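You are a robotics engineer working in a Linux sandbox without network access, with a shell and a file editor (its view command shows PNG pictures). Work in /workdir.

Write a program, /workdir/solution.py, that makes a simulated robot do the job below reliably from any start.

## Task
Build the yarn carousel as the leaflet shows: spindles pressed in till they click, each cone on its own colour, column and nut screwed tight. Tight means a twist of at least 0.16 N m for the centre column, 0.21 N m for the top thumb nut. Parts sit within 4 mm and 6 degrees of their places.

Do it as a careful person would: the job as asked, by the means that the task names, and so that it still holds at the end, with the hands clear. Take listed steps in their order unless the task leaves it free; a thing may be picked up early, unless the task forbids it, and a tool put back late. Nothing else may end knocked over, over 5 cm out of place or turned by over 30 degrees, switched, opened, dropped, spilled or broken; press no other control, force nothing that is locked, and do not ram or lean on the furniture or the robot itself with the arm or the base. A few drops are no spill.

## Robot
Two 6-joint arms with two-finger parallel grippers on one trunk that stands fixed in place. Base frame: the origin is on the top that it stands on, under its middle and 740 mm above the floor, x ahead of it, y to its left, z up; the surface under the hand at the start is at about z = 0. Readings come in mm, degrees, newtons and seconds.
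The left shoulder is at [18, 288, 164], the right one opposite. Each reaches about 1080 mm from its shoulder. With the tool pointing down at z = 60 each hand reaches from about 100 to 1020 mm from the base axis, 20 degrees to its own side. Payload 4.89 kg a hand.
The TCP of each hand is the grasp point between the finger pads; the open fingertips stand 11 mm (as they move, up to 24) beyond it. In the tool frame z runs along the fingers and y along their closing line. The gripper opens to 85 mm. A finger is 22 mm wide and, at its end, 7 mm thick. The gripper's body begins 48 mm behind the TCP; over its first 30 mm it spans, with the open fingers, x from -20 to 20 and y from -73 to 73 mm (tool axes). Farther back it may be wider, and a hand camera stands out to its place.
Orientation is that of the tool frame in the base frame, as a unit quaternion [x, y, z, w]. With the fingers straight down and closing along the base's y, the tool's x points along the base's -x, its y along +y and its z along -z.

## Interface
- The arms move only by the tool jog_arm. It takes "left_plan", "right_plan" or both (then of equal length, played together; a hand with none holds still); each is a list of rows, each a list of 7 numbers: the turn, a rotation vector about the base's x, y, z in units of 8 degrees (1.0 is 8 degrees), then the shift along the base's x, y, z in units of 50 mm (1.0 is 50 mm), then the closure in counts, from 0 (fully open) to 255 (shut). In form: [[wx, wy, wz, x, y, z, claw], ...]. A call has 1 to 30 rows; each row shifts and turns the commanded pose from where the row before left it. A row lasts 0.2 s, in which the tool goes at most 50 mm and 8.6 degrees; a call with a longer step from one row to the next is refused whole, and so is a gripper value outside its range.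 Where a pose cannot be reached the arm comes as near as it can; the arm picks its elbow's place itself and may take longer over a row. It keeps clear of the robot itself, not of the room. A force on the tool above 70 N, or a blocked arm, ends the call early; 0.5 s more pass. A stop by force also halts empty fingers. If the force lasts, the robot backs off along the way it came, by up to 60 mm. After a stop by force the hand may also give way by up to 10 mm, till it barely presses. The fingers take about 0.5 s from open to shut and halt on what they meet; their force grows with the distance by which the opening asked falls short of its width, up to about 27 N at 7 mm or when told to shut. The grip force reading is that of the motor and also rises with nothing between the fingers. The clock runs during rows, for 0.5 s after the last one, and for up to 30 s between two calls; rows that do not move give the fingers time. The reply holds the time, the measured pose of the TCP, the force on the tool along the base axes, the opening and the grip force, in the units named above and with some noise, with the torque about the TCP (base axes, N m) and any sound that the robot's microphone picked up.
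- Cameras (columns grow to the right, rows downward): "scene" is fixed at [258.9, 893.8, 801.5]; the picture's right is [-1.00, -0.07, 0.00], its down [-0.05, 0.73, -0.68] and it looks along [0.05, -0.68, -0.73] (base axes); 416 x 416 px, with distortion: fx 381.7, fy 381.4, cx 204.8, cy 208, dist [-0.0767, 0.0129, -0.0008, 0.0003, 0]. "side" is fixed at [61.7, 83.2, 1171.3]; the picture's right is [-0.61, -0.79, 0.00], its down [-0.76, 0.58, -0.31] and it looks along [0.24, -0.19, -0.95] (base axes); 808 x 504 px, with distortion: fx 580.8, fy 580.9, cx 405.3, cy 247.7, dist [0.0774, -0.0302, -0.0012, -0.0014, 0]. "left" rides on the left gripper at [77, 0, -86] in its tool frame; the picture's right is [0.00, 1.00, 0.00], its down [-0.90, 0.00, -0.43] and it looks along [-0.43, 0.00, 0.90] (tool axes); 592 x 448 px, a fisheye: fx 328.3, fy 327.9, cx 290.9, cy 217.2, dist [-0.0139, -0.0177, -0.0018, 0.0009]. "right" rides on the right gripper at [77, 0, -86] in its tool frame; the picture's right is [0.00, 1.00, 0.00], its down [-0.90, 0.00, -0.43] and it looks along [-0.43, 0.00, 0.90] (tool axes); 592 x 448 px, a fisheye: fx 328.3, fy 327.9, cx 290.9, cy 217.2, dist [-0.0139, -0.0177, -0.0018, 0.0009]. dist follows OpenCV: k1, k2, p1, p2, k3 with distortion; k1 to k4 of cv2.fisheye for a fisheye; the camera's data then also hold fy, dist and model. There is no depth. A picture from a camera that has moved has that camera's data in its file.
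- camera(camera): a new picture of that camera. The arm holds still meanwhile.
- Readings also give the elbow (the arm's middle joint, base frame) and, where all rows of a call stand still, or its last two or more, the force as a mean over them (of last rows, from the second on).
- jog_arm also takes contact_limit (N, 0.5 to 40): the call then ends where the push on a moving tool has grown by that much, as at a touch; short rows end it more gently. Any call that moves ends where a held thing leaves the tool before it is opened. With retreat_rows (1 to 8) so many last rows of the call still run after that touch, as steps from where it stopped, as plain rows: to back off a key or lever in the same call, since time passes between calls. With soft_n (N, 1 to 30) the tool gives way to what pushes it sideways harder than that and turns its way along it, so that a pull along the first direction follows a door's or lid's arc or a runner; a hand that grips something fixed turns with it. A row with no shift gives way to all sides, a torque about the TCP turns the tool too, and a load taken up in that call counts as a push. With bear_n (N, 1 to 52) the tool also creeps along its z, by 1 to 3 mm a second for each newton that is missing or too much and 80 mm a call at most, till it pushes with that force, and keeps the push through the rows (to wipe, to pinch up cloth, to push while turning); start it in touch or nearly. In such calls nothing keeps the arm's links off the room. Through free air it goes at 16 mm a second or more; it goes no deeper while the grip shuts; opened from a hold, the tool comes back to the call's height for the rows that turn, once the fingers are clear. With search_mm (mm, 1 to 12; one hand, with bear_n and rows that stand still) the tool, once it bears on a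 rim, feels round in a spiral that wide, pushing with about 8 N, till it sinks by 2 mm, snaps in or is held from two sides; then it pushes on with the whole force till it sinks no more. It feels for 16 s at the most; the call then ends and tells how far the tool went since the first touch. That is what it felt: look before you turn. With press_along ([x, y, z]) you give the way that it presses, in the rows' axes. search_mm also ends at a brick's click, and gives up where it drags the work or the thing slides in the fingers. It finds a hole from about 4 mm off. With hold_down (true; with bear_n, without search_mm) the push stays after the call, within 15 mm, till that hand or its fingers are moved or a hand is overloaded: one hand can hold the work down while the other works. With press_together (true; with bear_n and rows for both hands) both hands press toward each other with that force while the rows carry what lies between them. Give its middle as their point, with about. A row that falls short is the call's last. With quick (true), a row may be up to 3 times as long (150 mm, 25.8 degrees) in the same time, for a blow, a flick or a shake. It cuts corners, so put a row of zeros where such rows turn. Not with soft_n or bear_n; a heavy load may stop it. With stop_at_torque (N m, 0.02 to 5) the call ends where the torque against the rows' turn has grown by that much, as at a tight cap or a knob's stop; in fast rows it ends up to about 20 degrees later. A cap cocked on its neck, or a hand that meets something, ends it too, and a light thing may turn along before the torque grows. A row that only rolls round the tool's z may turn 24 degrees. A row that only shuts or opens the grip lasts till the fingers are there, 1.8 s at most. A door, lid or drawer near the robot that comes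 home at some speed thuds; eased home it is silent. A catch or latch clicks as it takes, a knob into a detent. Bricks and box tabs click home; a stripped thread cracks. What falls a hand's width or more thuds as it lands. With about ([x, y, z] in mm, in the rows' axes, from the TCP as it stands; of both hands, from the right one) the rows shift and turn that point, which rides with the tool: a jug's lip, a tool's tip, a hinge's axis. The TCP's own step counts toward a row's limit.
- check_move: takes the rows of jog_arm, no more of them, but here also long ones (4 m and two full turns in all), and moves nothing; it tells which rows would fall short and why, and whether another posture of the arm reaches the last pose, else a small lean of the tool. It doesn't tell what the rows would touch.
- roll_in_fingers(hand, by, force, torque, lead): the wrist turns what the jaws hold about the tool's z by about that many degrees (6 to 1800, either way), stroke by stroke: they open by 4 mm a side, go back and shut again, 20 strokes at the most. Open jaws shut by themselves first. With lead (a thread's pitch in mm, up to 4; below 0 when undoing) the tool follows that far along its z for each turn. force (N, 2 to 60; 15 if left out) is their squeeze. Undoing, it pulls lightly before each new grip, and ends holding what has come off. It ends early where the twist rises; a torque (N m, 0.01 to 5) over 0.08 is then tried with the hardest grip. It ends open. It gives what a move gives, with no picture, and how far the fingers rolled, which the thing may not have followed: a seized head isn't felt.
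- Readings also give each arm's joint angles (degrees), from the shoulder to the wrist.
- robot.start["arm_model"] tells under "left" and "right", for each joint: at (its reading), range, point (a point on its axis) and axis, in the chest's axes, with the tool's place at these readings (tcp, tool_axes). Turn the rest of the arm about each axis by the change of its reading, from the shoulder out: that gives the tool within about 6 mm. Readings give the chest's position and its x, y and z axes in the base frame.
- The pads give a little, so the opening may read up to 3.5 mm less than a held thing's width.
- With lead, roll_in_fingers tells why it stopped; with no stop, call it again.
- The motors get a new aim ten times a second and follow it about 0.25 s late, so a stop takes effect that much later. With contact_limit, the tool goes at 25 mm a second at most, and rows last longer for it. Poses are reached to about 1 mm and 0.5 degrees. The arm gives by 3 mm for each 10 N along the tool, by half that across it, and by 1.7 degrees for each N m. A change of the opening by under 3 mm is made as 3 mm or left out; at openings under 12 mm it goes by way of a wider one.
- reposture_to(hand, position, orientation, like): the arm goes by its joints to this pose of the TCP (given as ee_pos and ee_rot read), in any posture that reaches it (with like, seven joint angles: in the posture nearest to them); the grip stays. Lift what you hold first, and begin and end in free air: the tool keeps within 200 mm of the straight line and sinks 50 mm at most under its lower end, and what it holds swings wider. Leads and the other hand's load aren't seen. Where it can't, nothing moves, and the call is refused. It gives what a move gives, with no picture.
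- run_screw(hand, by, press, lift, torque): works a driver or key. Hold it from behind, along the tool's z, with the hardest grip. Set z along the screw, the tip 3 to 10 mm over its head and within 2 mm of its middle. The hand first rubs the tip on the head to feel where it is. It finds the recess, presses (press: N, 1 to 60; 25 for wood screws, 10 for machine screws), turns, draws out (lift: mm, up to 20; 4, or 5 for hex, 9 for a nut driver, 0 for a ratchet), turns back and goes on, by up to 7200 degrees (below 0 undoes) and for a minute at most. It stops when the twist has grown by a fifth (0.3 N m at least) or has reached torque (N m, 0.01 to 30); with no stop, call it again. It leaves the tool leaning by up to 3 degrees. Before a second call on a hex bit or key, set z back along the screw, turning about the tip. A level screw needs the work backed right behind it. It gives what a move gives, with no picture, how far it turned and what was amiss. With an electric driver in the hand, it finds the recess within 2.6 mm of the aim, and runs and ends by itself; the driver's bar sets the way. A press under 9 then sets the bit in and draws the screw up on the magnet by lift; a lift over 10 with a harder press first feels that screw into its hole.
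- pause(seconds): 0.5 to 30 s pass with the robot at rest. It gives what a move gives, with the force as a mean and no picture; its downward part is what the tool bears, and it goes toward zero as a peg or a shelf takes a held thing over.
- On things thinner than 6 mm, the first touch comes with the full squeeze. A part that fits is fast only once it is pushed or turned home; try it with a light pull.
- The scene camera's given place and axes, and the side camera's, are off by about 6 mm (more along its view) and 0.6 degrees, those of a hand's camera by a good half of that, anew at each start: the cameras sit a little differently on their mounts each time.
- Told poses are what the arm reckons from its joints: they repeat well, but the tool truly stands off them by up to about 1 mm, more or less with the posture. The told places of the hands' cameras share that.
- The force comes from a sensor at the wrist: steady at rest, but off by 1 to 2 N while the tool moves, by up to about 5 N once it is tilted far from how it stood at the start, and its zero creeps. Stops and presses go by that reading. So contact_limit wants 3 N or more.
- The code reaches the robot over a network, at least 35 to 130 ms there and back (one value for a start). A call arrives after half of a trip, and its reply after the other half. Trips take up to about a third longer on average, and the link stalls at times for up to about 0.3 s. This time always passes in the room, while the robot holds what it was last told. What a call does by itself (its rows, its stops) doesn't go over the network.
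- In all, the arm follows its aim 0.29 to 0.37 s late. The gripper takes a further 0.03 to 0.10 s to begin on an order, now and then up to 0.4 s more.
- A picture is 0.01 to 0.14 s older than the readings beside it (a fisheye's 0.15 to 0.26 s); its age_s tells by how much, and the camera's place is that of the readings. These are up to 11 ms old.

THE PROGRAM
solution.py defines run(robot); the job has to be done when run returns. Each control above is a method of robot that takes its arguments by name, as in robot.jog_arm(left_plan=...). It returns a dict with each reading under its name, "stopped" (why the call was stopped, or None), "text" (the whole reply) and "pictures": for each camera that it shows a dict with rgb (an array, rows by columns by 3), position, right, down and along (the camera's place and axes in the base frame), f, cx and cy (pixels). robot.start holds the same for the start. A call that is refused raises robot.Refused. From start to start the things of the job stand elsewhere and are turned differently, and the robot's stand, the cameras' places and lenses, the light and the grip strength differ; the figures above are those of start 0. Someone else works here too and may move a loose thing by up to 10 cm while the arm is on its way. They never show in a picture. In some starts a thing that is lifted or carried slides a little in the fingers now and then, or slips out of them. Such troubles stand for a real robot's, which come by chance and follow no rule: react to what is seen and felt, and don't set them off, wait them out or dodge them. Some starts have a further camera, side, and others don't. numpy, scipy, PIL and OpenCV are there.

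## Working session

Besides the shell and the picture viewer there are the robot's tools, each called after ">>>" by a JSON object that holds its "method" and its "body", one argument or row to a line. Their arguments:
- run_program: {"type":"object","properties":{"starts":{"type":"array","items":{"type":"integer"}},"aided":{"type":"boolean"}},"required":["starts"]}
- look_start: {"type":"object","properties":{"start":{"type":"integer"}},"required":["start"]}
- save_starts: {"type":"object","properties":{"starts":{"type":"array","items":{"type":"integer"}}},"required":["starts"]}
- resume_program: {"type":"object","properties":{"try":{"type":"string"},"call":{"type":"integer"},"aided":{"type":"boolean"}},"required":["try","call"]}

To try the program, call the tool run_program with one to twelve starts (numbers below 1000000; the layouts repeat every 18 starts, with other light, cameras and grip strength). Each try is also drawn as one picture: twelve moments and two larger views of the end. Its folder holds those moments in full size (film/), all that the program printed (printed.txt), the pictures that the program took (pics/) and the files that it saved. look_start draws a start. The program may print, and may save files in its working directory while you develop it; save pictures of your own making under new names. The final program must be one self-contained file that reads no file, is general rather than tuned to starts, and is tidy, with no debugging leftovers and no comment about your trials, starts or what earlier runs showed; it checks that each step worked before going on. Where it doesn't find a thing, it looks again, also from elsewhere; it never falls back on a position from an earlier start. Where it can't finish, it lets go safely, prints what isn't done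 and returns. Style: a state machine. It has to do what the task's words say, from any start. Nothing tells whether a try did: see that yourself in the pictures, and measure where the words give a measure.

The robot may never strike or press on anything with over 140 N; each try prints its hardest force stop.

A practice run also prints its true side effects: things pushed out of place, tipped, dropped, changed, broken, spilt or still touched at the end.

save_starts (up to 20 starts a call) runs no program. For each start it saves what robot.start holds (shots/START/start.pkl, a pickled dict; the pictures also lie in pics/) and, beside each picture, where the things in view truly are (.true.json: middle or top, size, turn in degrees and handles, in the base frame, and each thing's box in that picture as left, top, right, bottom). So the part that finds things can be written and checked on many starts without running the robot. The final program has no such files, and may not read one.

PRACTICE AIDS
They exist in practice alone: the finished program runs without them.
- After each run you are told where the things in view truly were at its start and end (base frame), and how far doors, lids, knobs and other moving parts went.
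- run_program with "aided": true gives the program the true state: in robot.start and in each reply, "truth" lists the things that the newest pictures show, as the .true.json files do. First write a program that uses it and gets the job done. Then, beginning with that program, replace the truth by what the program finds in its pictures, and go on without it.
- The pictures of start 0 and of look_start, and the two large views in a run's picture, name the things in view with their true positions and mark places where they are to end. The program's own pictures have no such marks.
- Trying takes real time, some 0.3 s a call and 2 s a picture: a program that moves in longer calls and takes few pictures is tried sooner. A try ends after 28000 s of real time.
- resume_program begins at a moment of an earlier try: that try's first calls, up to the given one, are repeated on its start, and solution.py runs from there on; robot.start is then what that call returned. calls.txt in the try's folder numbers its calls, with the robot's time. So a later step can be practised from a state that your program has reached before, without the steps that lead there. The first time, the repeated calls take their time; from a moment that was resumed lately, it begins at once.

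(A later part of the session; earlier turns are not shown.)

```bash
cd /workdir && cat src/p0.py src/p1.py
```

```text
"""Builds the yarn carousel with two arms, guided by the cameras on their hands.

Lengths are in mm and angles in degrees, in the base frame. A pose of a hand is the vector
(x, y, z, yaw, pitch): at pitch 0 the fingers point down, and a negative pitch leans the hand
so that its camera comes to lie on top.
"""
import itertools
import re
from collections import Counter
from contextlib import suppress
from dataclasses import dataclass, field, replace

import cv2
import numpy as np
from scipy import ndimage
from scipy.spatial.transform import Rotation

UP = np.array([0.0, 0.0, 1.0])


class Setback(Exception):
    """A step did not work out; the state machine looks again and retries."""


def wrap(angle):
    return (angle + 180.0) % 360.0 - 180.0


def unit(v):
    return v / np.maximum(np.linalg.norm(v, axis=-1, keepdims=True), 1e-9)


def toward(angle):
    """Level unit vectors of the given bearings."""
    a = np.radians(angle)
    return np.stack([np.cos(a), np.sin(a), np.zeros_like(a)], -1)


def bearing(v):
    return np.degrees(np.arctan2(v[..., 1], v[..., 0]))


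def apart(a, b):
    """Level distance of two places."""
    return float(np.hypot(a[0] - b[0], a[1] - b[1]))


def pose_at(place, yaw, pitch=0.0):
    return np.array([place[0], place[1], place[2], yaw, pitch], float)


def shifted(pose, by):
    return pose + np.array([by[0], by[1], by[2], 0.0, 0.0])


def axes_of(poses):
    """The tool's axes at the given poses, as the columns of rotation matrices."""
    ahead, pitch = toward(poses[..., 3]), np.radians(poses[..., 4:5])
    x = -np.cos(pitch) * ahead - np.sin(pitch) * UP
    z = np.sin(pitch) * ahead - np.cos(pitch) * UP
    return np.stack([x, toward(poses[..., 3] + 90.0), z], -1)


def backed_off(pose, distance):
    return shifted(pose, -distance * axes_of(pose)[:, 2])


def grid_points(xs, ys, step, z=0.0):
    x, y = np.meshgrid(np.arange(xs[0], xs[1] + 1e-6, step), np.arange(ys[0], ys[1] + 1e-6, step))
    return np.c_[x.ravel(), y.ravel(), np.full(x.size, z)]


def between(a, b, count):
    return a + np.linspace(0.0, 1.0, count)[:, None] * (b - a)


# ---------------------------------------------------------------------------------------------
# Room to move: the hand and the arm as balls, the things about them as posts and a wedge
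# ---------------------------------------------------------------------------------------------

FULL_OPENING = 85.0
UPPER_ARM, FOREARM, WRIST_LINK, WRIST_TO_TCP = 425.0, 392.0, 100.0, 242.0
SHOULDER_SIDE, FOREARM_SIDE, WRIST_SIDE = 138.0, 7.0, 134.0
TRUNK_POSTS = [(0, 0, 54, 55), (65, 0, 34, 104), (20, 0, 34, 104), (-40, 0, 60, 700)]
LEAFLET_HALF_WIDTH, LEAFLET_LENGTH, LEAFLET_SLOPE = 214.0, 306.0, 60.0


def fingertip(opening):
    """How far the fingertips stand beyond the TCP."""
    return float(np.interp(opening, [0, 35, 55, 70, 85], [24.0, 23.2, 19.9, 16.2, 11.2]))


def hand_balls(opening):
    """The hand as balls (x, y, z, radius) in the tool frame."""
    tip, half = fingertip(opening), opening / 2
    balls = [(0, 0, -110, 40), (0, 0, -150, 42), (0, 0, -195, 45), (0, 0, -68, 21),
             (85, 0, -100, 22), (55, 0, -115, 16), (-40, 0, -100, 22)]
    for side in (-1, 1):
        for x in (-7, 0, 7):
            balls += [(x, side * (half + out), tip - back, radius)
                      for back, out, radius in ((4, 3.5, 4.2), (12, 4.5, 5.2), (21, 5.5, 6), (31, 7, 8))]
        balls += [(0, side * (half + 13), tip - 47, 15), (0, side * (32 + 0.6 * half), -50, 19),
                  (0, side * (44 + 0.3 * half), -72, 20), (0, side * 22, -68, 21)]
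    return np.array(balls, float)


def string_of_balls(a, b, radius, count):
    centres = a[..., None, :] + np.linspace(0, 1, count)[:, None] * (b - a)[..., None, :]
    return np.concatenate([centres, np.full(centres.shape[:-1] + (1,), float(radius))], -1)


def placed_balls(balls, poses):
    centres = poses[:, None, :3] + np.einsum('nij,mj->nmi', axes_of(poses), balls[:, :3])
    return np.concatenate([centres, np.broadcast_to(balls[:, 3:], centres.shape[:2] + (1,))], -1)


def gap_to_posts(balls, posts):
    """Per pose, the least gap between balls and upright posts (x, y, radius, top)."""
    if not len(posts):
        return np.full(len(balls), np.inf)
    side = np.hypot(balls[..., None, 0] - posts[:, 0], balls[..., None, 1] - posts[:, 1]) - posts[:, 2]
    above = balls[..., None, 2] - posts[:, 3]
    gap = np.where((side > 0) & (above > 0), np.hypot(side, above), np.maximum(side, above))
    return (gap - balls[..., 3:]).min((1, 2))


def gap_between(balls, others):
    centres = np.linalg.norm(balls[:, :, None, :3] - others[:, None, :, :3], axis=-1)
    return (centres - balls[:, :, None, 3] - others[:, None, :, 3]).min((1, 2))


@dataclass
class Easel:
    """The leaflet on its stand: the middle of its lower edge and the bearing that it leans to."""
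    front: np.ndarray
    yaw: float

    def gap(self, balls):
        """Per pose, the least gap to the easel and to the wall behind it."""
        slope = np.radians(LEAFLET_SLOPE)
        offset = balls[..., :3] - self.front
        deep, side = offset @ toward(self.yaw), np.abs(offset @ toward(self.yaw + 90.0)) - LEAFLET_HALF_WIDTH
        face = np.maximum(np.maximum(offset[..., 2] * np.cos(slope) - deep * np.sin(slope), -deep),
                          offset[..., 2] - LEAFLET_LENGTH * np.sin(slope))
        gap = np.where((side > 0) & (face > 0), np.hypot(side, face), np.maximum(side, face))
        return (np.minimum(gap, 235.0 - deep) - balls[..., 3]).min(1)


@dataclass
class Obstacles:
    """What an arm keeps clear of; strays are the loose parts, as wide as they may have been shifted."""
    posts: np.ndarray
    strays: np.ndarray
    easel: Easel
    other_arm: np.ndarray


# ---------------------------------------------------------------------------------------------
# An arm: its posture, its routes and its moves
# ---------------------------------------------------------------------------------------------

class Arm:
    def __init__(self, robot, side, sounds):
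        self.robot, self.side, self.sounds = robot, side, sounds
        self.outward = 1.0 if side == 'left' else -1.0
        self.base = np.add(robot.start['chest position'], robot.start['arm_model'][side]['point'][0])
        self.reply = robot.start
        self.asked_opening = self.opening
        self.mount, self.tint = np.zeros(6), None
        self.adopt_pose()

    @property
    def place(self):
        return np.array(self.reply[self.side + '_ee_pos'], float)

    @property
    def axes(self):
        return Rotation.from_quat(self.reply[self.side + '_ee_rot']).as_matrix()

    @property
    def opening(self):
        return float(self.reply[self.side + '_opening'])

    @property
    def push(self):
        """The force with which the hand bears down."""
        return float(self.reply[self.side + '_wrist_force'][2])

    @property
    def pose(self):
        """The commanded pose."""
        axes = self.aim_axes
        yaw = bearing(axes[:, 1]) - 90.0
        return pose_at(self.aim, yaw, np.degrees(np.arctan2(axes[:, 2] @ toward(yaw), -axes[2, 2])))

    def call(self, control, **arguments):
        """Calls the robot, and notes the sounds of push fits: a snap as one takes, a pop as it comes loose."""
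        reply = control(**arguments)
        self.sounds.extend(re.findall('snap|pop', str(reply.get('heard', ''))))
        return reply

    def adopt_pose(self):
        self.aim, self.aim_axes = self.place, self.axes

    def posture(self, poses):
        """Heading, wrist roll, reachability and the links as balls, for each pose."""
        axes = axes_of(poses)
        wrist = poses[:, :3] - WRIST_TO_TCP * axes[:, :, 2]
        reach = np.hypot(*(wrist - self.base)[:, :2].T)
        heading = bearing(wrist - self.base) + self.outward * np.degrees(
            np.arcsin(np.minimum(WRIST_SIDE / reach, 1.0)))
        ahead, inward = toward(heading), toward(heading - self.outward * 90.0)
        link = unit(np.cross(axes[:, :, 2], toward(heading + 90.0)))
        roll = np.degrees(np.arctan2(-(link * axes[:, :, 1]).sum(1), -(link * axes[:, :, 0]).sum(1)))
        knuckle = wrist - WRIST_LINK * link
        out, up = ((knuckle - self.base) * ahead).sum(1), knuckle[:, 2] - self.base[2]
        span = np.hypot(out, up)
        rise = np.arctan2(up, out) + np.arccos(np.clip(
            (span ** 2 + UPPER_ARM ** 2 - FOREARM ** 2) / (2 * span * UPPER_ARM), -1, 1))
        elbow = self.base + UPPER_ARM * (np.cos(rise)[:, None] * ahead + np.sin(rise)[:, None] * UP)
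        hinge = knuckle - (WRIST_SIDE - FOREARM_SIDE) * inward
        shoulder = self.base + SHOULDER_SIDE * inward
        reachable = (reach > WRIST_SIDE + 30) & (span > 130) & (span < 800) & (np.abs(roll) < 168)
        near = np.concatenate([string_of_balls(shoulder - 60 * inward, shoulder + 15 * inward, 64, 3),
                               string_of_balls(shoulder, elbow + SHOULDER_SIDE * inward, 56, 7)], 1)
        far = np.concatenate([string_of_balls(elbow + FOREARM_SIDE * inward, hinge, 50, 7),
                              string_of_balls(hinge, knuckle, 48, 3), string_of_balls(knuckle, wrist, 50, 3)], 1)
        return heading, roll, reachable, near, far

    def heading_to(self, place):
        """The yaw at which the wrist is not rolled, over a place."""
        return self.posture(pose_at(place, 0.0)[None])[0][0]

    def station(self, radius, angle, height, pitch=0.0):
        """A pose given from the arm's base; the angle counts away from the other arm."""
        place = self.base * [1, 1, 0] + radius * toward(self.outward * angle) + height * UP
        return pose_at(place, self.outward * angle, pitch)

    def balls(self, pose, hand):
        """The whole arm at a pose, as an obstacle to the other one."""
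        near, far = self.posture(pose[None])[3:]
        return np.concatenate([near, far, placed_balls(np.vstack([hand[:7], hand[7::3]]), pose[None])], 1)

    def gaps(self, poses, balls, obstacles):
        """Per pose, the least gap that the hand, its load and the arm keep to everything else."""
        _, _, reachable, near, far = self.posture(poses)
        hand = placed_balls(balls, poses)
        moving = np.concatenate([hand, far], 1)
        gaps = [gap_to_posts(moving, obstacles.posts), gap_between(hand, near),
                gap_between(np.concatenate([moving, near], 1), obstacles.other_arm) - 10.0,
                (moving[..., 2] - moving[..., 3])[:, moving[0, :, 3] > 12].min(1)]
        if obstacles.easel is not None:
            gaps.append(obstacles.easel.gap(moving) - 5.0)
        return np.where(reachable, np.min(gaps, 0), -100.0)

    def swing(self, a, b, bulge=0.0, count=12):
        """A path from pose a to pose b that goes round the arm's base and spares the wrist's stops."""
        ends = np.array([a, b])
        wrist = ends[:, :3] - WRIST_TO_TCP * axes_of(ends)[:, :, 2] - self.base
        heading = self.posture(ends)[0]
        polar = np.c_[np.hypot(wrist[:, 0], wrist[:, 1]), bearing(wrist), ends[:, 2],
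                      heading + wrap(ends[:, 3] - heading), ends[:, 4]]
        path = between(*polar, count)
        radius = path[:, 0] + bulge * np.sin(np.linspace(0, np.pi, count))
        path[:, :2] = (self.base + radius[:, None] * toward(path[:, 1]) + WRIST_TO_TCP * axes_of(path)[:, :, 2])[:, :2]
        return path

    def routes(self, a, b, balls, obstacles):
        """Clear ways from pose a to pose b, the lowest first; each is a list of legs."""
        def raised(pose, height):
            lean = np.radians(np.clip(pose[4], -30.0, 30.0))
            return shifted(pose, max(height - pose[2], 0.0) * (UP - np.tan(lean) * toward(pose[3])))

        at_ends = self.gaps(np.array([a, b]), balls, obstacles)
        lowest = min(a[2], b[2])
        for height in lowest + np.array([0, 25, 50, 80, 110, 150, 200, 260, 330]):
            for bulge in (0.0, -70.0, 70.0):
                top_a, top_b = raised(a, height), raised(b, height)
                legs = [between(a, top_a, 5), self.swing(top_a, top_b, bulge), between(top_b, b, 5)]
                dense = self.swing(top_a, top_b, bulge, 34)
                way = np.r_[0, np.cumsum(np.linalg.norm(np.diff(dense[:, :3], axis=0), axis=1))]
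                wanted = np.minimum(np.minimum(at_ends[0] - 4 + 0.2 * way, at_ends[1] - 4 + 0.2 * way[::-1]), 22.0)
                if (gap_to_posts(placed_balls(balls, dense), obstacles.strays).min() >= 8.0
                        and (self.gaps(dense, balls, obstacles) >= wanted).all()
                        and self.gaps(legs[0], balls, obstacles).min() >= min(at_ends[0] - 2, 6.0)
                        and self.gaps(legs[2], balls, obstacles).min() >= min(at_ends[1] - 2, 6.0)):
                    yield legs
                    break

    def plan_through(self, poses):
        places = np.vstack([self.aim, poses[:, :3]])
        turns = Rotation.from_matrix(np.concatenate([self.aim_axes[None], axes_of(poses)]))
        claw = float(np.clip(round(255 * (1 - self.asked_opening / FULL_OPENING)), 0, 255))
        rows = np.c_[(turns[1:] * turns[:-1].inv()).as_rotvec(degrees=True) / 8.0,
                     np.diff(places, axis=0) / 50.0, np.full(len(poses), claw)]
        return {self.side + '_plan': rows.tolist()}

    def short_rows(self, poses):
        """Asks the robot which of these poses, counted from 1, the arm would not get to."""
        try:
            reply = self.call(self.robot.check_move, **self.plan_through(poses))
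        except self.robot.Refused:
            return [1]
        verdict = str(reply.get(self.side + ' hand would fall short', ''))
        return [int(row) for row in re.findall(r'\d+', verdict)[:1]]

    def follow(self, legs, step=42.0, rest=0, **options):
        """Moves along legs of poses, easing in and out of each; tells whether nothing stopped it."""
        poses = []
        for leg in legs:
            change = np.abs(np.diff(leg, axis=0))
            effort = np.maximum(np.linalg.norm(change[:, :3], axis=1) / step, np.hypot(*change[:, 3:].T) / 7.5)
            done = np.r_[0, np.cumsum(effort)]
            if done[-1] > 1e-3:
                count = int(np.ceil(done[-1])) + (2 if done[-1] > 1 else 0)
                pace = np.minimum(np.minimum(np.arange(1, count + 1), np.arange(count, 0, -1)) / 3.0, 1.0)
                marks = np.cumsum(pace) / pace.sum() * done[-1]
                poses += list(np.stack([np.interp(marks, done, column) for column in leg.T], 1))
        poses += [legs[-1][-1]] * max(rest, not poses)
        for chunk in np.array_split(np.array(poses), -(-len(poses) // 30)):
            self.reply = self.call(self.robot.jog_arm, **self.plan_through(chunk), **options)
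            self.aim, self.aim_axes = chunk[-1, :3].copy(), axes_of(chunk[-1])
            if self.reply['stopped'] or 'out of reach' in self.reply['text']:
                self.adopt_pose()
                return False
        if 'bear_n' in options or np.linalg.norm(self.aim - self.place) > 2.5:
            self.adopt_pose()
        return True

    def line(self, goal, **options):
        start = self.pose
        start[3] = goal[3] + wrap(start[3] - goal[3])
        return self.follow([np.array([start, goal])], **options)

    def set_opening(self, opening, rest=3):
        self.asked_opening = opening
        return self.line(self.pose, rest=rest)

    def settle(self, goal, tip):
        """Comes down to the goal, and takes out what friction leaves of the way for a point of the tool frame."""
        self.line(shifted(goal, 2 * UP), step=20.0, rest=1)
        for _ in range(2):
            miss = (goal[:3] + axes_of(goal) @ tip - self.place - self.axes @ tip) * [1, 1, 0]
            self.line(shifted(self.pose, miss * (np.linalg.norm(miss) > 0.3) - UP), rest=1)

    def lower(self, distance, step, push):
        """Goes straight down till the push grows by so many newtons; tells whether it did."""
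        return distance > 0.2 and not self.line(shifted(self.pose, -distance * UP), step=step, contact_limit=push)

    def route_to(self, goal, balls, obstacles, beyond=()):
        """The lowest clear route that the robot agrees to, along with the poses beyond it; or None."""
        for legs in itertools.islice(self.routes(self.pose, goal, balls, obstacles), 4):
            short = self.short_rows(np.vstack([legs[0][-1], legs[1][1:], goal, *beyond]))
            if not short:
                return legs
            if min(short) > len(legs[1]):
                break
        return None

    def look(self):
        data = self.call(self.robot.camera, camera=self.side)['pictures'][self.side]
        return Picture(data, self.mount, self.place, self.axes, self.opening, self.tint)
```

```bash
cd /workdir && cat src/p4.py
```

```text
# ---------------------------------------------------------------------------------------------
# What is known of the table
# ---------------------------------------------------------------------------------------------

@dataclass(frozen=True)
class Kind:
    """How a part is held and where it goes; heights are those of its underside, but for pinch.

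    width: the opening at which the fingers hold it
    pinch: the height on the part down to which the fingers come
    bite: how far above that the middle of the grip lies
    entry, seat: where it meets its peg or socket, and where it comes to rest
    twist: the torque that it is screwed down with, in N m
    """
    shape: Shape
    width: float
    pinch: float
    bite: float
    entry: float
    seat: float
    twist: float = 0.0

    def fits(self, opening):
        return abs(opening - self.width) < 0.15 * self.width + 2.0


KINDS = {
    'ring': Kind(RING, 53.7, 2.0, 3.5, 54.0, 12.0),
    'turntable': Kind(TURNTABLE, 41.5, 18.5, 9.0, 54.0, 20.0),
    'spindle': Kind(SPINDLE, 11.9, 58.0, 12.0, 36.0, 24.5),
    'cone': Kind(CONE, 33.3, 28.0, 12.0, 111.5, 36.0),
    'column': Kind(COLUMN, 27.5, 64.0, 12.0, 68.0, 55.0, 0.3),
    'guide': Kind(GUIDE, 38.5, 10.5, 3.5, 183.0, 140.0),
    'pad': Kind(PAD, 41.0, 2.5, 8.0, 183.0, 156.0),
    'nut': Kind(NUT, 31.3, 3.0, 9.0, 183.0, 172.0, 0.32),
}
FOOT_SURFACES = ('dark', 'white')
RACK_TOP, RACK_PITCH, SPINDLE_IN_RACK = 27.0, 42.0, 12.0
TABLE = ((-20.0, 730.0), (-780.0, 780.0))


@dataclass(eq=False)
class Part:
    name: str
    kind: Kind
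    surfaces: tuple
    socket: int = None
    solid: Solid = None
    taken_from: Solid = None
    home: bool = False
    fastened: bool = False

    @property
    def shape(self):
        return self.kind.shape


def leaflet_parts():
    """The parts in the order of the leaflet."""
    return ([Part('thrust ring', KINDS['ring'], ('white',)), Part('turntable', KINDS['turntable'], ('wood',) + COLOURS)]
            + [Part(f'spindle on {colour}', KINDS['spindle'], ('wood',), i) for i, colour in enumerate(COLOURS)]
            + [Part(f'{colour} cone', KINDS['cone'], (colour,), i) for i, colour in enumerate(COLOURS)]
            + [Part('centre column', KINDS['column'], ('wood',)), Part('yarn guide', KINDS['guide'], ('wood',)),
               Part('felt pad', KINDS['pad'], ('pink',)), Part('thumb nut', KINDS['nut'], ('wood',))])


class Table:
    def __init__(self, arms):
        self.parts = leaflet_parts()
        self.turntable = self.parts[1]
        self.foot = self.rack = self.easel = None
        self.fixed_posts = TRUNK_POSTS + [(*arm.base[:2], *size) for arm in arms for size in ((76, 100), (62, 235))]
        self.pictures = []

    def solids(self, without=None):
        return [part.solid for part in self.parts if part.solid is not None and part is not without]

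    def posts(self, without=None):
        posts = self.fixed_posts + [post for solid in self.solids(without) for post in solid.posts()]
        if self.foot is not None:
            posts += self.foot.posts()
        if self.rack is not None:
            posts += [(*self.rack.point([0, 0, z])[:2], 27.0, RACK_TOP) for z in np.linspace(12, 248, 11)]
        return np.array(posts, float)

    def strays(self):
        posts = [post for part in self.parts if part.solid is not None and not part.home for post in part.solid.posts()]
        return np.reshape(posts, (-1, 4)) + [0.0, 0.0, 100.0, 0.0]

    def blockers(self, part, place):
        """The things about a place that may hide some of a part."""
        solids = self.solids(part) + [solid for solid in (self.foot, self.rack) if solid is not None]
        return [solid for solid in solids if apart(solid.middle, place) < 200]

    def seat_of(self, part):
        """Where the middle of a part's underside belongs."""
        place = self.foot.origin if part.socket is None else self.turntable.solid.point(SOCKETS[part.socket])
        return np.array([place[0], place[1], part.kind.seat])

    def is_at_seat(self, part):
        return part.solid.plumb and np.linalg.norm(part.solid.origin - self.seat_of(part)) < 3.0

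    def spindle_under(self, cone):
        return next(part for part in self.parts if part.shape is SPINDLE and part.socket == cone.socket)

    def move_carousel(self, origin, axes=None):
        """Takes the foot to be at a new place, with all that is built on it."""
        self.foot.origin = origin * [1, 1, 0]
        for part in self.parts:
            if part.home:
                part.solid = Solid(part.shape, self.seat_of(part), part.solid.axes)
                if part is self.turntable and axes is not None:
                    part.solid.axes = axes

    def is_taken(self, solid, part=None):
        """Whether something else is known to be where this solid would be."""
        if self.easel is not None and self.easel.gap(np.r_[solid.middle, 0.0][None, None])[0] < 5.0:
            return True
        radius = min(solid.shape.drums[0][1], 20.0)
        posts = self.posts(part)
        over = np.hypot(*(posts[:, :2] - solid.middle[:2]).T) < posts[:, 2] + 0.5 * radius
        return bool((over & (posts[:, 3] > (solid.lowest + 5.0 if solid.plumb else solid.middle[2] + 2.0))).any())

    def measure(self, last, surfaces, picture, span, blockers, ground=('mat',)):
        """A thing as a picture shows it, up to span from its last place and standing as it did; or None."""
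        found = seek(last.shape, surfaces, [picture], waist_grid(last.shape, last.middle, span), last.axis[None],
                     0.35, ground=ground, blockers=blockers)
        guesses = [(last.copy(), 5.0)] + [(guess, 1.6 * last.shape.band) for _, guess in found[:3]]
        best, best_share = None, 0.55
        for guess, reach in guesses:
            find_spin(guess, [picture], bearing(last.axes[:, 0]))
            share = fit_edges(guess, [picture], reach=reach, blockers=blockers)
            filled = outline_scores(guess.shape, surfaces, guess.middle[None], guess.axis[None], [picture], ground, blockers)
            if share > best_share + (0.05 if best else 0.0) and filled[0] > 0.3:
                best, best_share = guess, share
        return best

    def recheck_carousel(self, picture, span=14.0, blockers=()):
        """Measures the foot, or the turntable once it is on, in a picture; tells whether that worked."""
        last, surfaces = (self.turntable.solid, self.turntable.surfaces) if self.turntable.home else (self.foot, FOOT_SURFACES)
        found = self.measure(last, surfaces, picture, span, [*blockers, *self.solids(self.turntable)])
        if found is not None:
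            self.move_carousel(found.origin, found.axes)
        return found is not None

    def recheck(self, part, picture, span):
        """Measures a loose part in a picture; tells whether that worked."""
        blockers = self.blockers(part, part.solid.origin)
        found = self.measure(part.solid, part.surfaces, picture, span, blockers, ('mat',) if span > 30 else None)
        if found is None or span > 30 and self.is_taken(found, part):
            return False
        part.solid = found
        return True

    def take_stock(self, pictures):
        """Finds the foot, the rack and all loose parts that stand upright in pictures of the whole table."""
        self.pictures = pictures
        self.easel = self.easel or find_easel(pictures)
        loose = [part for part in self.parts if not part.home]
        for part in loose:
            part.solid = None
        self.rack = None
        if not self.parts[0].home:
            self.foot = None
            feet = seek(FOOT, FOOT_SURFACES, pictures, grid_points(*TABLE, 6.0, FOOT.waist), least=0.7)
            self.foot = feet[0][1] if feet else None
            if self.foot is not None:
                fit_edges(self.foot, pictures)
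        racks = seek(RACK, ('wood',), pictures, grid_points(*TABLE, 8.0, 13.0), toward(np.arange(0.0, 180.0, 3.0)))
        self.rack = Solid(RACK, racks[0][1].origin - 8.0 * UP, racks[0][1].axes) if racks else None
        sightings = []
        for part in loose:
            if part.shape is not SPINDLE:
                places = grid_points(*TABLE, 0.9 * part.shape.band, part.shape.waist)
                found = [item for item in seek(part.shape, part.surfaces, pictures, places) if not self.is_taken(item[1])]
                sightings += [(score, part, solid) for score, solid in found[:4]]
        for score, part, solid in sorted(sightings, key=lambda sighting: -sighting[0]):
            if part.solid is None and not self.is_taken(solid):
                find_spin(solid, pictures)
                if score + fit_edges(solid, pictures, reach=3.0) > 0.9:
                    part.solid = solid
        if self.rack is not None:
            line = self.rack.point([[0, 0, z] for z in np.arange(0.0, 262.0, 2.0)])
            places = (line[:, None] + np.arange(-10.0, 10.1, 2.0)[:, None] * np.cross(UP, self.rack.axis)).reshape(-1, 3)
            places[:, 2] = SPINDLE_IN_RACK + SPINDLE.waist
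            found = []
            for _, solid in seek(SPINDLE, ('wood',), pictures, places, least=0.7, ground=None):
                if all(apart(solid.origin, other.origin) > 0.75 * RACK_PITCH for other in found):
                    found.append(solid)
            spindles = [part for part in loose if part.shape is SPINDLE]
            found = sorted(found[:len(spindles)], key=lambda solid: -solid.origin[1])
            for part, solid in zip(spindles[::-1], found[::-1]):
                fit_edges(solid, pictures, reach=2.0, blockers=[self.rack])
                part.solid = solid

    def bare(self, places, margin):
        """Those of the places on the mat that no known thing stands on."""
        posts = self.posts()
        for x, y, radius, _ in posts:
            places = places[np.hypot(places[:, 0] - x, places[:, 1] - y) > radius + margin]
        return places[self.easel.gap(np.c_[places, np.zeros(len(places))][:, None]) > margin]

    def leads(self, part):
        """Places at which the pictures of the whole table may show a fallen part, the likeliest first."""
        shape = part.shape
        grounds = self.bare(grid_points(*TABLE, 0.9 * shape.band), 3.0)
        found = sorted(seek_fallen(shape, part.surfaces, self.pictures, grounds, shape.rests), key=lambda item: -item[0])
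        middles = np.reshape([solid.middle for _, solid in found], (-1, 3))
        return [middles[i] * [1, 1, 0] for i in peaks(np.array([score for score, _ in found]), middles, 0.4, 80.0)[:3]]

    def best_fit(self, part, pictures, guesses, blockers):
        """The guess that fits the pictures best once it is shifted and turned to, as (merit, solid)."""
        fits = [(0.0, None)]
        for guess in guesses:
            find_spin(guess, pictures)
            share = fit_edges(guess, pictures, TUMBLING, 5.0, blockers)
            filled = outline_scores(guess.shape, part.surfaces, guess.middle[None], guess.axis[None], pictures, None, blockers)
            fits.append((share + filled[0], guess))
        return max(fits, key=lambda fit: fit[0])

    def resting_places(self, shape, centre):
        """Where a fallen shape may rest about a place: (points of the ground, slopes of its axis, what shows round it)."""
        about = grid_points(centre[0] + [-130.0, 130.0], centre[1] + [-130.0, 130.0], 0.9 * shape.band)
        on_carousel = about[np.hypot(*(about - self.foot.origin)[:, :2].T) < 88.0]
        places = [(self.bare(about, -4.0), shape.rests, ('mat',)),
                  (on_carousel + (36.0 if self.turntable.home else 12.0) * UP, shape.rests, None)]
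        if self.rack is not None:
            local = (about + self.rack.origin[2] * UP - self.rack.origin) @ self.rack.axes
            on_rack = about[(np.hypot(*local[:, :2].T) < 22.0) & (np.abs(local[:, 2] - RACK.waist) < RACK.waist)]
            places.append((on_rack + (RACK_TOP - 3.0) * UP, (0,) if shape is SPINDLE else shape.rests, None))
        return places, [(self.bare(about, -14.0), shape.leans, None)]

    def study(self, part, pictures, centre):
        """A fallen part as pictures from several sides show it about a place, however it lies; or None."""
        shape, blockers = part.shape, self.blockers(part, centre)
        guesses = [Solid(shape, self.seat_of(part) + rise * UP) for rise in (0.0, 5.0)]
        guesses += [part.taken_from.copy()] if part.taken_from is not None else []
        merit, best = 0.0, None
        for searches in self.resting_places(shape, centre):
            if merit < 1.55:
                found = [item for grounds, slopes, ground in searches for item in seek_fallen(
                    shape, part.surfaces, pictures, grounds, slopes, ground=ground, blockers=blockers)]
                solids = [solid for _, solid in sorted(found, key=lambda item: -item[0]) if not self.is_taken(solid)][:8]
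                guesses += solids + [solid.flipped() for solid in solids if not solid.upright and solid.axis[2] > -0.95]
                merit, best = max((merit, best), self.best_fit(part, pictures, guesses, blockers), key=lambda fit: fit[0])
                guesses = []
        if merit < 1.25:
            return None
        if best.plumb and abs(best.origin[2]) < 3.5:
            best = Solid(shape, best.origin * [1, 1, 0], spun(bearing(best.axes[:, 0])))
            fit_edges(best, pictures, blockers=blockers)
        return best

    def is_seated(self, part, picture):
        """Whether a picture shows a part where it belongs."""
        self.recheck_carousel(picture)
        guess = part.solid.copy()
        share = fit_edges(guess, [picture], np.diag([0.5, 0.5, 3.0, 0.01, 0.01, 0.0]), blockers=self.blockers(part, guess.origin))
        return share > 0.55 and np.linalg.norm(guess.origin - part.solid.origin) < 3.0
```

```bash
cd /workdir && sed -n 1,400p src/p5.py
```

```text
# ---------------------------------------------------------------------------------------------
# Grips
# ---------------------------------------------------------------------------------------------

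FINGER_HALF_WIDTH = 11.0
LEAST_GAP = -4.0
LEAN_LIMITS = (-63.0, 50.0)

# What comes next for a held part, by how it sits in the fingers, and the cost of taking it so.
MOUNT, STAND_UP, HAND_OVER, LAY_DOWN = 'mount', 'stand up', 'hand over', 'lay down'
HANDLING_COSTS = {MOUNT: 0.0, STAND_UP: 25.0, HAND_OVER: 30.0, LAY_DOWN: 250.0, None: np.inf}


def grip_pose(part, yaw, pitch, along=0.0):
    """The pose at which the middle of the pads' contact lies on the part's axis; so far along a fallen one."""
    kind, solid = part.kind, part.solid
    if solid.upright:
        contact, depth = solid.point([0, 0, kind.pinch + kind.bite]), kind.bite
    else:
        contact = solid.point([0, 0, along])
        depth = float(np.clip(contact[2] - solid.lowest - 1.5, 3.0, 12.0))
    lean, side = np.radians(max(abs(pitch), 0.01)), 1.0 if pitch < 0 else -1.0
    inset = (min(depth / np.tan(lean), 2 * FINGER_HALF_WIDTH * np.cos(lean)) - depth * np.tan(lean)) / 2
    corner = contact - depth * UP + side * inset * toward(yaw)
    axes = axes_of(pose_at(corner, yaw, pitch))
    return pose_at(corner + axes @ [side * FINGER_HALF_WIDTH, 0.0, -fingertip(kind.width)], yaw, pitch)


def possible_grips(part):
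    solid = part.solid
    if solid.upright:
        ways = (np.arange(0.0, 360.0, 15.0), (0.0, -15.0, -30.0, -45.0))
    else:
        yaws = bearing(solid.axis) + np.arange(0.0, 360.0, 15.0 if solid.axis[2] < -0.95 else 180.0)
        ways = (yaws, np.arange(-60.0, 46.0, 7.5), np.arange(18.0, max(solid.shape.drums[0][2] - 5.0, 19.0), 9.0))
    return np.array([grip_pose(part, *way) for way in itertools.product(*ways)])


def look_pose(part, grip):
    """The pose on the way to a grip at which the fingertips are still well above the part."""
    lean = np.radians(grip[4])
    return backed_off(grip, (part.solid.top + 25.0 - grip[2]) / np.cos(lean) + fingertip(part.kind.width))


def approach_opening(part):
    return min(part.kind.width + 22.0, FULL_OPENING)


def in_tool(solid, place, axes):
    return Solid(solid.shape, (solid.origin - place) @ axes, axes.T @ solid.axes)


def in_room(held, place, axes):
    return Solid(held.shape, place + axes @ held.origin, axes @ held.axes)


def pinched(solid, place, axes):
    """A solid in the tool frame, once the pads have drawn it midway between them."""
    held = in_tool(solid, place, axes)
    squaring = Rotation.align_vectors([held.axis * [1, 0, 1]], [held.axis])[0].as_matrix()
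    return Solid(held.shape, held.origin * [1, 0, 1], squaring @ held.axes)


def hold_height(held):
    """How far along a held part's axis the fingertips lie."""
    return float((20.0 * UP - held.origin) @ held.axis)


def righting_pitch(held):
    """The pitch at which a held part stands upright."""
    return float(np.degrees(np.arctan2(-held.axis[0], -held.axis[2])))


def resting_pitch(held):
    """The pitch at which a held part can be set down on the mat, and whether it then stands."""
    for turn in (-90.0, 90.0) if held.shape is SPINDLE else (0.0, -90.0, 90.0):
        pitch = wrap(righting_pitch(held) + turn)
        if LEAN_LIMITS[0] < pitch < LEAN_LIMITS[1]:
            return pitch, turn == 0.0
    return None, False


def handling(kind, held):
    righting, (resting, stands) = righting_pitch(held), resting_pitch(held)
    if abs(righting) <= (2.5 if kind.twist else 48.0 if held.shape is SPINDLE and hold_height(held) > 45.0 else 10.0):
        return MOUNT
    if held.shape.height > 60.0 and 72.0 < righting < 112.0 and hold_height(held) < kind.pinch - 8.0:
        return HAND_OVER
    return STAND_UP if stands else None if resting is None else LAY_DOWN


def awkwardness(kind, held):
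    """The cost of holding a part so."""
    plan = handling(kind, held)
    if plan in (STAND_UP, LAY_DOWN):
        pitch = resting_pitch(held)[0]
        return HANDLING_COSTS[plan] + 0.02 * pitch ** 2 + max(pitch - 10.0, 0.0)
    return HANDLING_COSTS[plan] + (0.3 * abs(hold_height(held) - 30.0) if plan is HAND_OVER else 0.0)


def putting_pose(held, place, yaw, pitch):
    """The pose at which the held part rests on the place."""
    pose = pose_at(np.zeros(3), yaw, pitch)
    solid = in_room(held, pose[:3], axes_of(pose))
    return shifted(pose, np.subtract(place, solid.origin if solid.upright else [*solid.middle[:2], solid.lowest]))


def refitted(kind, held, picture, may_tilt):
    """How a part sits in the fingers by a picture; a slide or a tilt counts only where it shows plainly."""
    place, axes = picture.tcp, picture.tool_axes
    pads = place + axes[:, 2] * (fingertip(kind.width) - 0.5 * kind.bite)

    def fit(last, slide, tilt, loose):
        turn = Rotation.from_rotvec(np.radians(tilt) * axes[:, 1]).as_matrix()
        guess = Solid(last.shape, pads + turn @ (last.origin - slide * UP - pads), turn @ last.axes)
        tip = np.r_[np.cross(axes[:, 1], guess.origin - pads), axes[:, 1]]
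        freedom = np.array([np.r_[0.25 * axes[:, 0], 0, 0, 0], np.r_[0.4 * axes[:, 1], 0, 0, 0], np.r_[0.2 * UP, 0, 0, 0],
                            0.03 * loose * tip, np.r_[0, 0, 0, 0.1 * guess.axis]]).T
        return fit_edges(guess, [picture], freedom, reach=3.0 + 2.0 * loose), guess

    last = in_room(held, place, axes)
    share, best = fit(last, 0.0, 0.0, False)
    slides = [(slide, 0.0, False) for slide in np.arange(1.5, 16.0, 1.5)]
    tilts = [(0.0, tilt, True) for tilt in np.arange(-30.0, 31.0, 6.0)]
    for changes in [slides] + [tilts] * may_tilt:
        if share < 0.75:
            other_share, other = max((fit(last, *change) for change in changes), key=lambda found: found[0])
            if other_share > max(share + 0.18, 0.68):
                share, best, last = other_share, other, other
    return in_tool(best, place, axes) if share > 0.4 else held


# ---------------------------------------------------------------------------------------------
# The job, as a state machine: each state is a method that returns the next one
# ---------------------------------------------------------------------------------------------

SURVEY_STATIONS = ((300, 25), (470, 5), (480, -28), (330, -45), (300, -80))
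SURVEY_HEIGHT, PARKING = 390.0, (380, 15, 400.0)
HOVER = 25.0
PROBES = np.vstack([np.zeros(3), 1.8 * toward(60.0 * np.arange(6)), 3.1 * toward(30.0 + 60.0 * np.arange(6))])

# How often a state may be entered for one part; every loop of the machine passes through one of these.
MOST_VISITS = {'rise': 3, 'survey': 3, 'search': 8, 'approach': 16, 'carry': 16, 'recover': 14, 'press_on_top': 4}


class Job:
    def __init__(self, robot):
        self.robot = robot
        self.failures = (Setback, robot.Refused)
        self.sounds = []
        self.arms = [Arm(robot, side, self.sounds) for side in ('left', 'right')]
        self.table = Table(self.arms)
        self.part = self.held = self.grip = self.blocked = None
        self.first_pictures, self.leads = [], []
        self.yaw, self.surveys = 0.0, 0
        self.visits = Counter()

    def run(self):
        state = self.rise
        while state is not None:
            self.visits[state.__name__] += 1
            if self.visits[state.__name__] > MOST_VISITS.get(state.__name__, np.inf):
                state = self.give_up
            try:
                state = self.enter(state)
            except self.failures as setback:
                print(f'{self.part.name if self.part else "getting ready"}: {setback}')
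                state = self.recover

    def enter(self, state):
        return state()

    # ----- helpers -----

    @property
    def setbacks(self):
        return self.visits['recover']

    def other(self, arm):
        return self.arms[arm is self.arms[0]]

    def obstacles(self, arm, without=None, parked=True):
        other = self.other(arm)
        return Obstacles(self.table.posts(without), self.table.strays(), self.table.easel,
                         other.balls(other.station(*PARKING) if parked else other.pose, self.load_balls(other)))

    def load_balls(self, arm):
        """The hand with what it holds."""
        hand = hand_balls(max(arm.opening, arm.asked_opening))
        return hand if self.held is None or arm is not self.arm else np.vstack([hand, self.held.balls()])

    def go(self, arm, goal, rest=3):
        """Takes an arm to a pose in free air; tells whether there was a way."""
        balls, obstacles = self.load_balls(arm), self.obstacles(arm, parked=False)
        legs = arm.route_to(goal, balls, obstacles) if arm.gaps(goal[None], balls, obstacles)[0] > 8.0 else None
        if legs is not None and not arm.follow(legs, rest=rest):
            raise Setback('the arm was stopped on its way')
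        return legs is not None

    def park(self, arm):
        goal = arm.station(*PARKING)
        if np.linalg.norm(arm.place - goal[:3]) > 20.0 and not self.go(arm, goal, rest=0):
            arm.line(shifted(arm.pose, 60.0 * UP))
            if not self.go(arm, goal, rest=0):
                raise Setback(f'no way to park the {arm.side} arm')

    def take_over(self, arm):
        self.park(self.other(arm))
        self.arm = arm

    def gripping(self):
        return self.arm.opening > max(self.arm.asked_opening + 1.1, 4.0)

    def holding(self):
        return self.held is not None and self.gripping() and self.part.kind.fits(self.arm.opening)

    def move(self, goal, **options):
        """A short straight move that has to go through."""
        if not self.arm.line(goal, **options):
            raise Setback('the hand was stopped')

    def check_hold(self):
        if not self.holding():
            raise Setback('it has left the fingers')

    def recheck_held(self, picture):
        may_tilt = self.setbacks > 0 or abs(righting_pitch(self.held)) > 20.0
        self.held = refitted(self.part.kind, self.held, picture, may_tilt)

    def held_solid(self):
        return in_room(self.held, self.arm.place, self.arm.axes)

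    def underside(self):
        return self.held_solid().origin[2]

    def on_its_peg(self):
        part = self.part
        return apart(self.held_solid().origin, self.table.seat_of(part)) < 5.0 and self.underside() < part.kind.entry - 2.0

    def finishing(self):
        """The state that takes the part home, once it is on its peg or in its socket."""
        return self.screw if self.part.kind.twist else self.press if self.part.shape is SPINDLE else self.slide_home

    def survey_pictures(self):
        pictures = []
        for arm in self.arms:
            self.take_over(arm)
            arm.asked_opening = FULL_OPENING
            for radius, angle in SURVEY_STATIONS:
                shift = 11.0 * (self.surveys % 3)
                if self.go(arm, arm.station(radius - shift, angle + shift, SURVEY_HEIGHT - 2 * shift, -25.0)):
                    pictures.append((arm, arm.look()))
            tints = [picture.tint for owner, picture in pictures if owner is arm]
            arm.tint = np.median(tints, 0) if tints else arm.tint
        self.surveys += 1
        return pictures

    def views_of(self, place):
        """Pictures of a place, from above and from the sides that an arm can get to."""
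        pictures = []
        for arm in sorted(self.arms, key=lambda arm: abs(apart(place, arm.base) - 400.0) + 80.0 * (arm is not self.arm)):
            self.take_over(arm)
            arm.asked_opening = FULL_OPENING
            for turn, pitch in ((-100, 15), (0, -25), (0, 20), (100, 15), (155, 10)):
                sight = pose_at(place, arm.heading_to(place) + turn + 9.0 * (self.setbacks % 3 - 1), pitch)
                if any(self.go(arm, backed_off(sight, distance)) for distance in (175.0, 240.0, 310.0)):
                    pictures.append(arm.look())
            if len(pictures) >= 3:
                break
        return pictures

    # ----- getting to know the table -----

    def rise(self):
        for arm in self.arms:
            arm.line(pose_at([*arm.place[:2], PARKING[2]], arm.pose[3]))
        self.park(self.arms[0])
        return self.first_survey

    def first_survey(self):
        self.first_pictures = self.survey_pictures()
        self.table.take_stock([picture for _, picture in self.first_pictures])
        if self.table.foot is None or self.table.easel is None:
            raise Setback('the foot or the leaflet is not seen')
        return self.calibrate

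    def calibrate(self):
        """Corrects each camera's place on its hand by views of the foot from several sides."""
        for arm in self.arms[::-1]:
            self.take_over(arm)
            if not any(self.calibrate_camera(arm) for _ in range(3)):
                print(f'the {arm.side} camera keeps its told place')
        for arm, picture in self.first_pictures:
            picture.remount(arm.mount)
        foot = self.table.foot
        self.table.take_stock([picture for _, picture in self.first_pictures])
        self.table.foot = foot
        return self.choose

    def calibrate_camera(self, arm):
        foot, pictures = self.table.foot, []
        heading = arm.heading_to(foot.origin)
        for turn, height, pitch in ((0, 150, -20), (0, 250, 0), (-85, 145, 0), (85, 145, 0)):
            last = foot.origin
            if any(self.go(arm, pose_at(last + (height + more) * UP, heading + turn, pitch)) for more in (0, 40, 80)):
                pictures.append(arm.look())
                found = seek(FOOT, FOOT_SURFACES, pictures[-1:], waist_grid(FOOT, foot.middle, 130.0))
                if found and apart(found[0][1].origin, last) > 20.0:
                    foot.origin = found[0][1].origin
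                    return False
        mount, guess = arm.mount.copy(), foot.copy()
        fit_edges(guess, pictures, reach=16.0, mount=mount)
        if len(pictures) < 3 or fit_edges(guess, pictures, mount=mount) < 0.75:
            return False
        arm.mount, foot.origin = mount, guess.origin
        return True

    def survey(self):
        """Looks over the whole table anew, for a part that is not where it was thought to be."""
        table, foot = self.table, self.table.foot
        table.take_stock([picture for _, picture in self.survey_pictures()])
        table.foot = table.foot or foot
        if table.parts[0].home and not any(table.recheck_carousel(picture, 120.0) for picture in self.views_of(foot.origin)[:2]):
            raise Setback('the carousel is not seen')
        if self.part.solid is None:
            self.leads = table.leads(self.part) + [table.foot.origin]
            return self.search
        return self.choose

    def search(self):
        """Looks closely, from several sides, at the places where a fallen part may lie."""
        part, table = self.part, self.table
        while self.leads and part.solid is None:
            place = self.leads.pop(0)
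            found = table.study(part, self.views_of(place), place)
            if found is not None and apart(found.middle, place) > 45.0:
                found = table.study(part, self.views_of(found.middle * [1, 1, 0]), found.middle)
            part.solid = found
        self.leads = []
        if part.solid is None:
            raise Setback('it is not seen')
        part.home = table.is_at_seat(part) and part.shape is not SPINDLE and (part.fastened or not part.kind.twist)
        return self.choose

    # ----- taking a part -----

    def choose(self):
        part = next((part for part in self.table.parts if not part.home), None)
        if part is not self.part:
            self.part, self.visits, self.blocked = part, Counter(), None
        if part is None:
            return self.withdraw
        if part.solid is None:
            return self.search if self.leads else self.survey
        return self.press_on_top if part.shape is SPINDLE and self.table.is_at_seat(part) else self.approach

    def grip_choices(self):
        """Grips with room for the hand, as (arm, pose, opening), the best first."""
        part, choices = self.part, []
        grips = possible_grips(part)
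        looks = np.array([look_pose(part, grip) for grip in grips])
        awkward = np.array([awkwardness(part.kind, in_tool(part.solid, grip[:3], axes_of(grip))) for grip in grips])
        for arm, (opening, narrow) in itertools.product(self.arms, ((approach_opening(part), 0.0), (part.kind.width + 10.0, 40.0))):
            balls, obstacles = np.vstack([hand_balls(opening), hand_balls(part.kind.width)[7:]]), self.obstacles(arm, part)
            gaps = np.min([arm.gaps(poses, balls, obstacles) for poses in (grips, (grips + looks) / 2, looks)], 0)
            costs = (awkward + narrow + 1.6 * np.abs(grips[:, 4]) + 0.06 * np.abs(arm.posture(grips)[1])
                     + 3.0 * np.maximum(18.0 - gaps, 0.0) + 60.0 * np.maximum(3.0 - gaps, 0.0)
                     + 0.03 * apart(part.solid.origin, arm.base) + 4.0 * (arm is not self.arm) + 300.0 * (arm is self.blocked))
            choices += [(costs[i], arm, grips[i], opening) for i in np.flatnonzero((gaps >= LEAST_GAP) & np.isfinite(costs))]
        return [choice[1:] for choice in sorted(choices, key=lambda choice: choice[0])]

    def approach(self):
        """Brings a hand over the part, on a grip that the arm can make."""
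        part, refusals = self.part, []
        for arm, self.grip, opening in self.grip_choices():
            if refusals.count((arm, self.grip[4])) < 4:
                self.take_over(arm)
                if part is self.table.turntable and not refusals:
                    self.look_at_foot()
                arm.asked_opening = opening
                tight = shifted(self.grip, 6.0 * unit(arm.base * [1, 1, 0] - self.grip[:3]))
                legs = arm.route_to(look_pose(part, self.grip), self.load_balls(arm), self.obstacles(arm), (self.grip, tight))
                if legs is None:
                    refusals.append((arm, self.grip[4]))
                elif arm.follow(legs, rest=3):
                    return self.aim if part.solid.upright else self.take
                else:
                    raise Setback('the arm was stopped on its way')
        part.solid, self.leads = None, [part.solid.middle * [1, 1, 0]]
        raise Setback('no grip can be reached')

    def look_at_foot(self):
        """The turntable will hide the foot from the hand that carries it, so that hand looks first."""
        arm = self.arm
        for height in (130.0, 130.0, 190.0):
            last = self.table.foot.origin
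            if (self.go(arm, pose_at(last + height * UP, arm.heading_to(last)))
```

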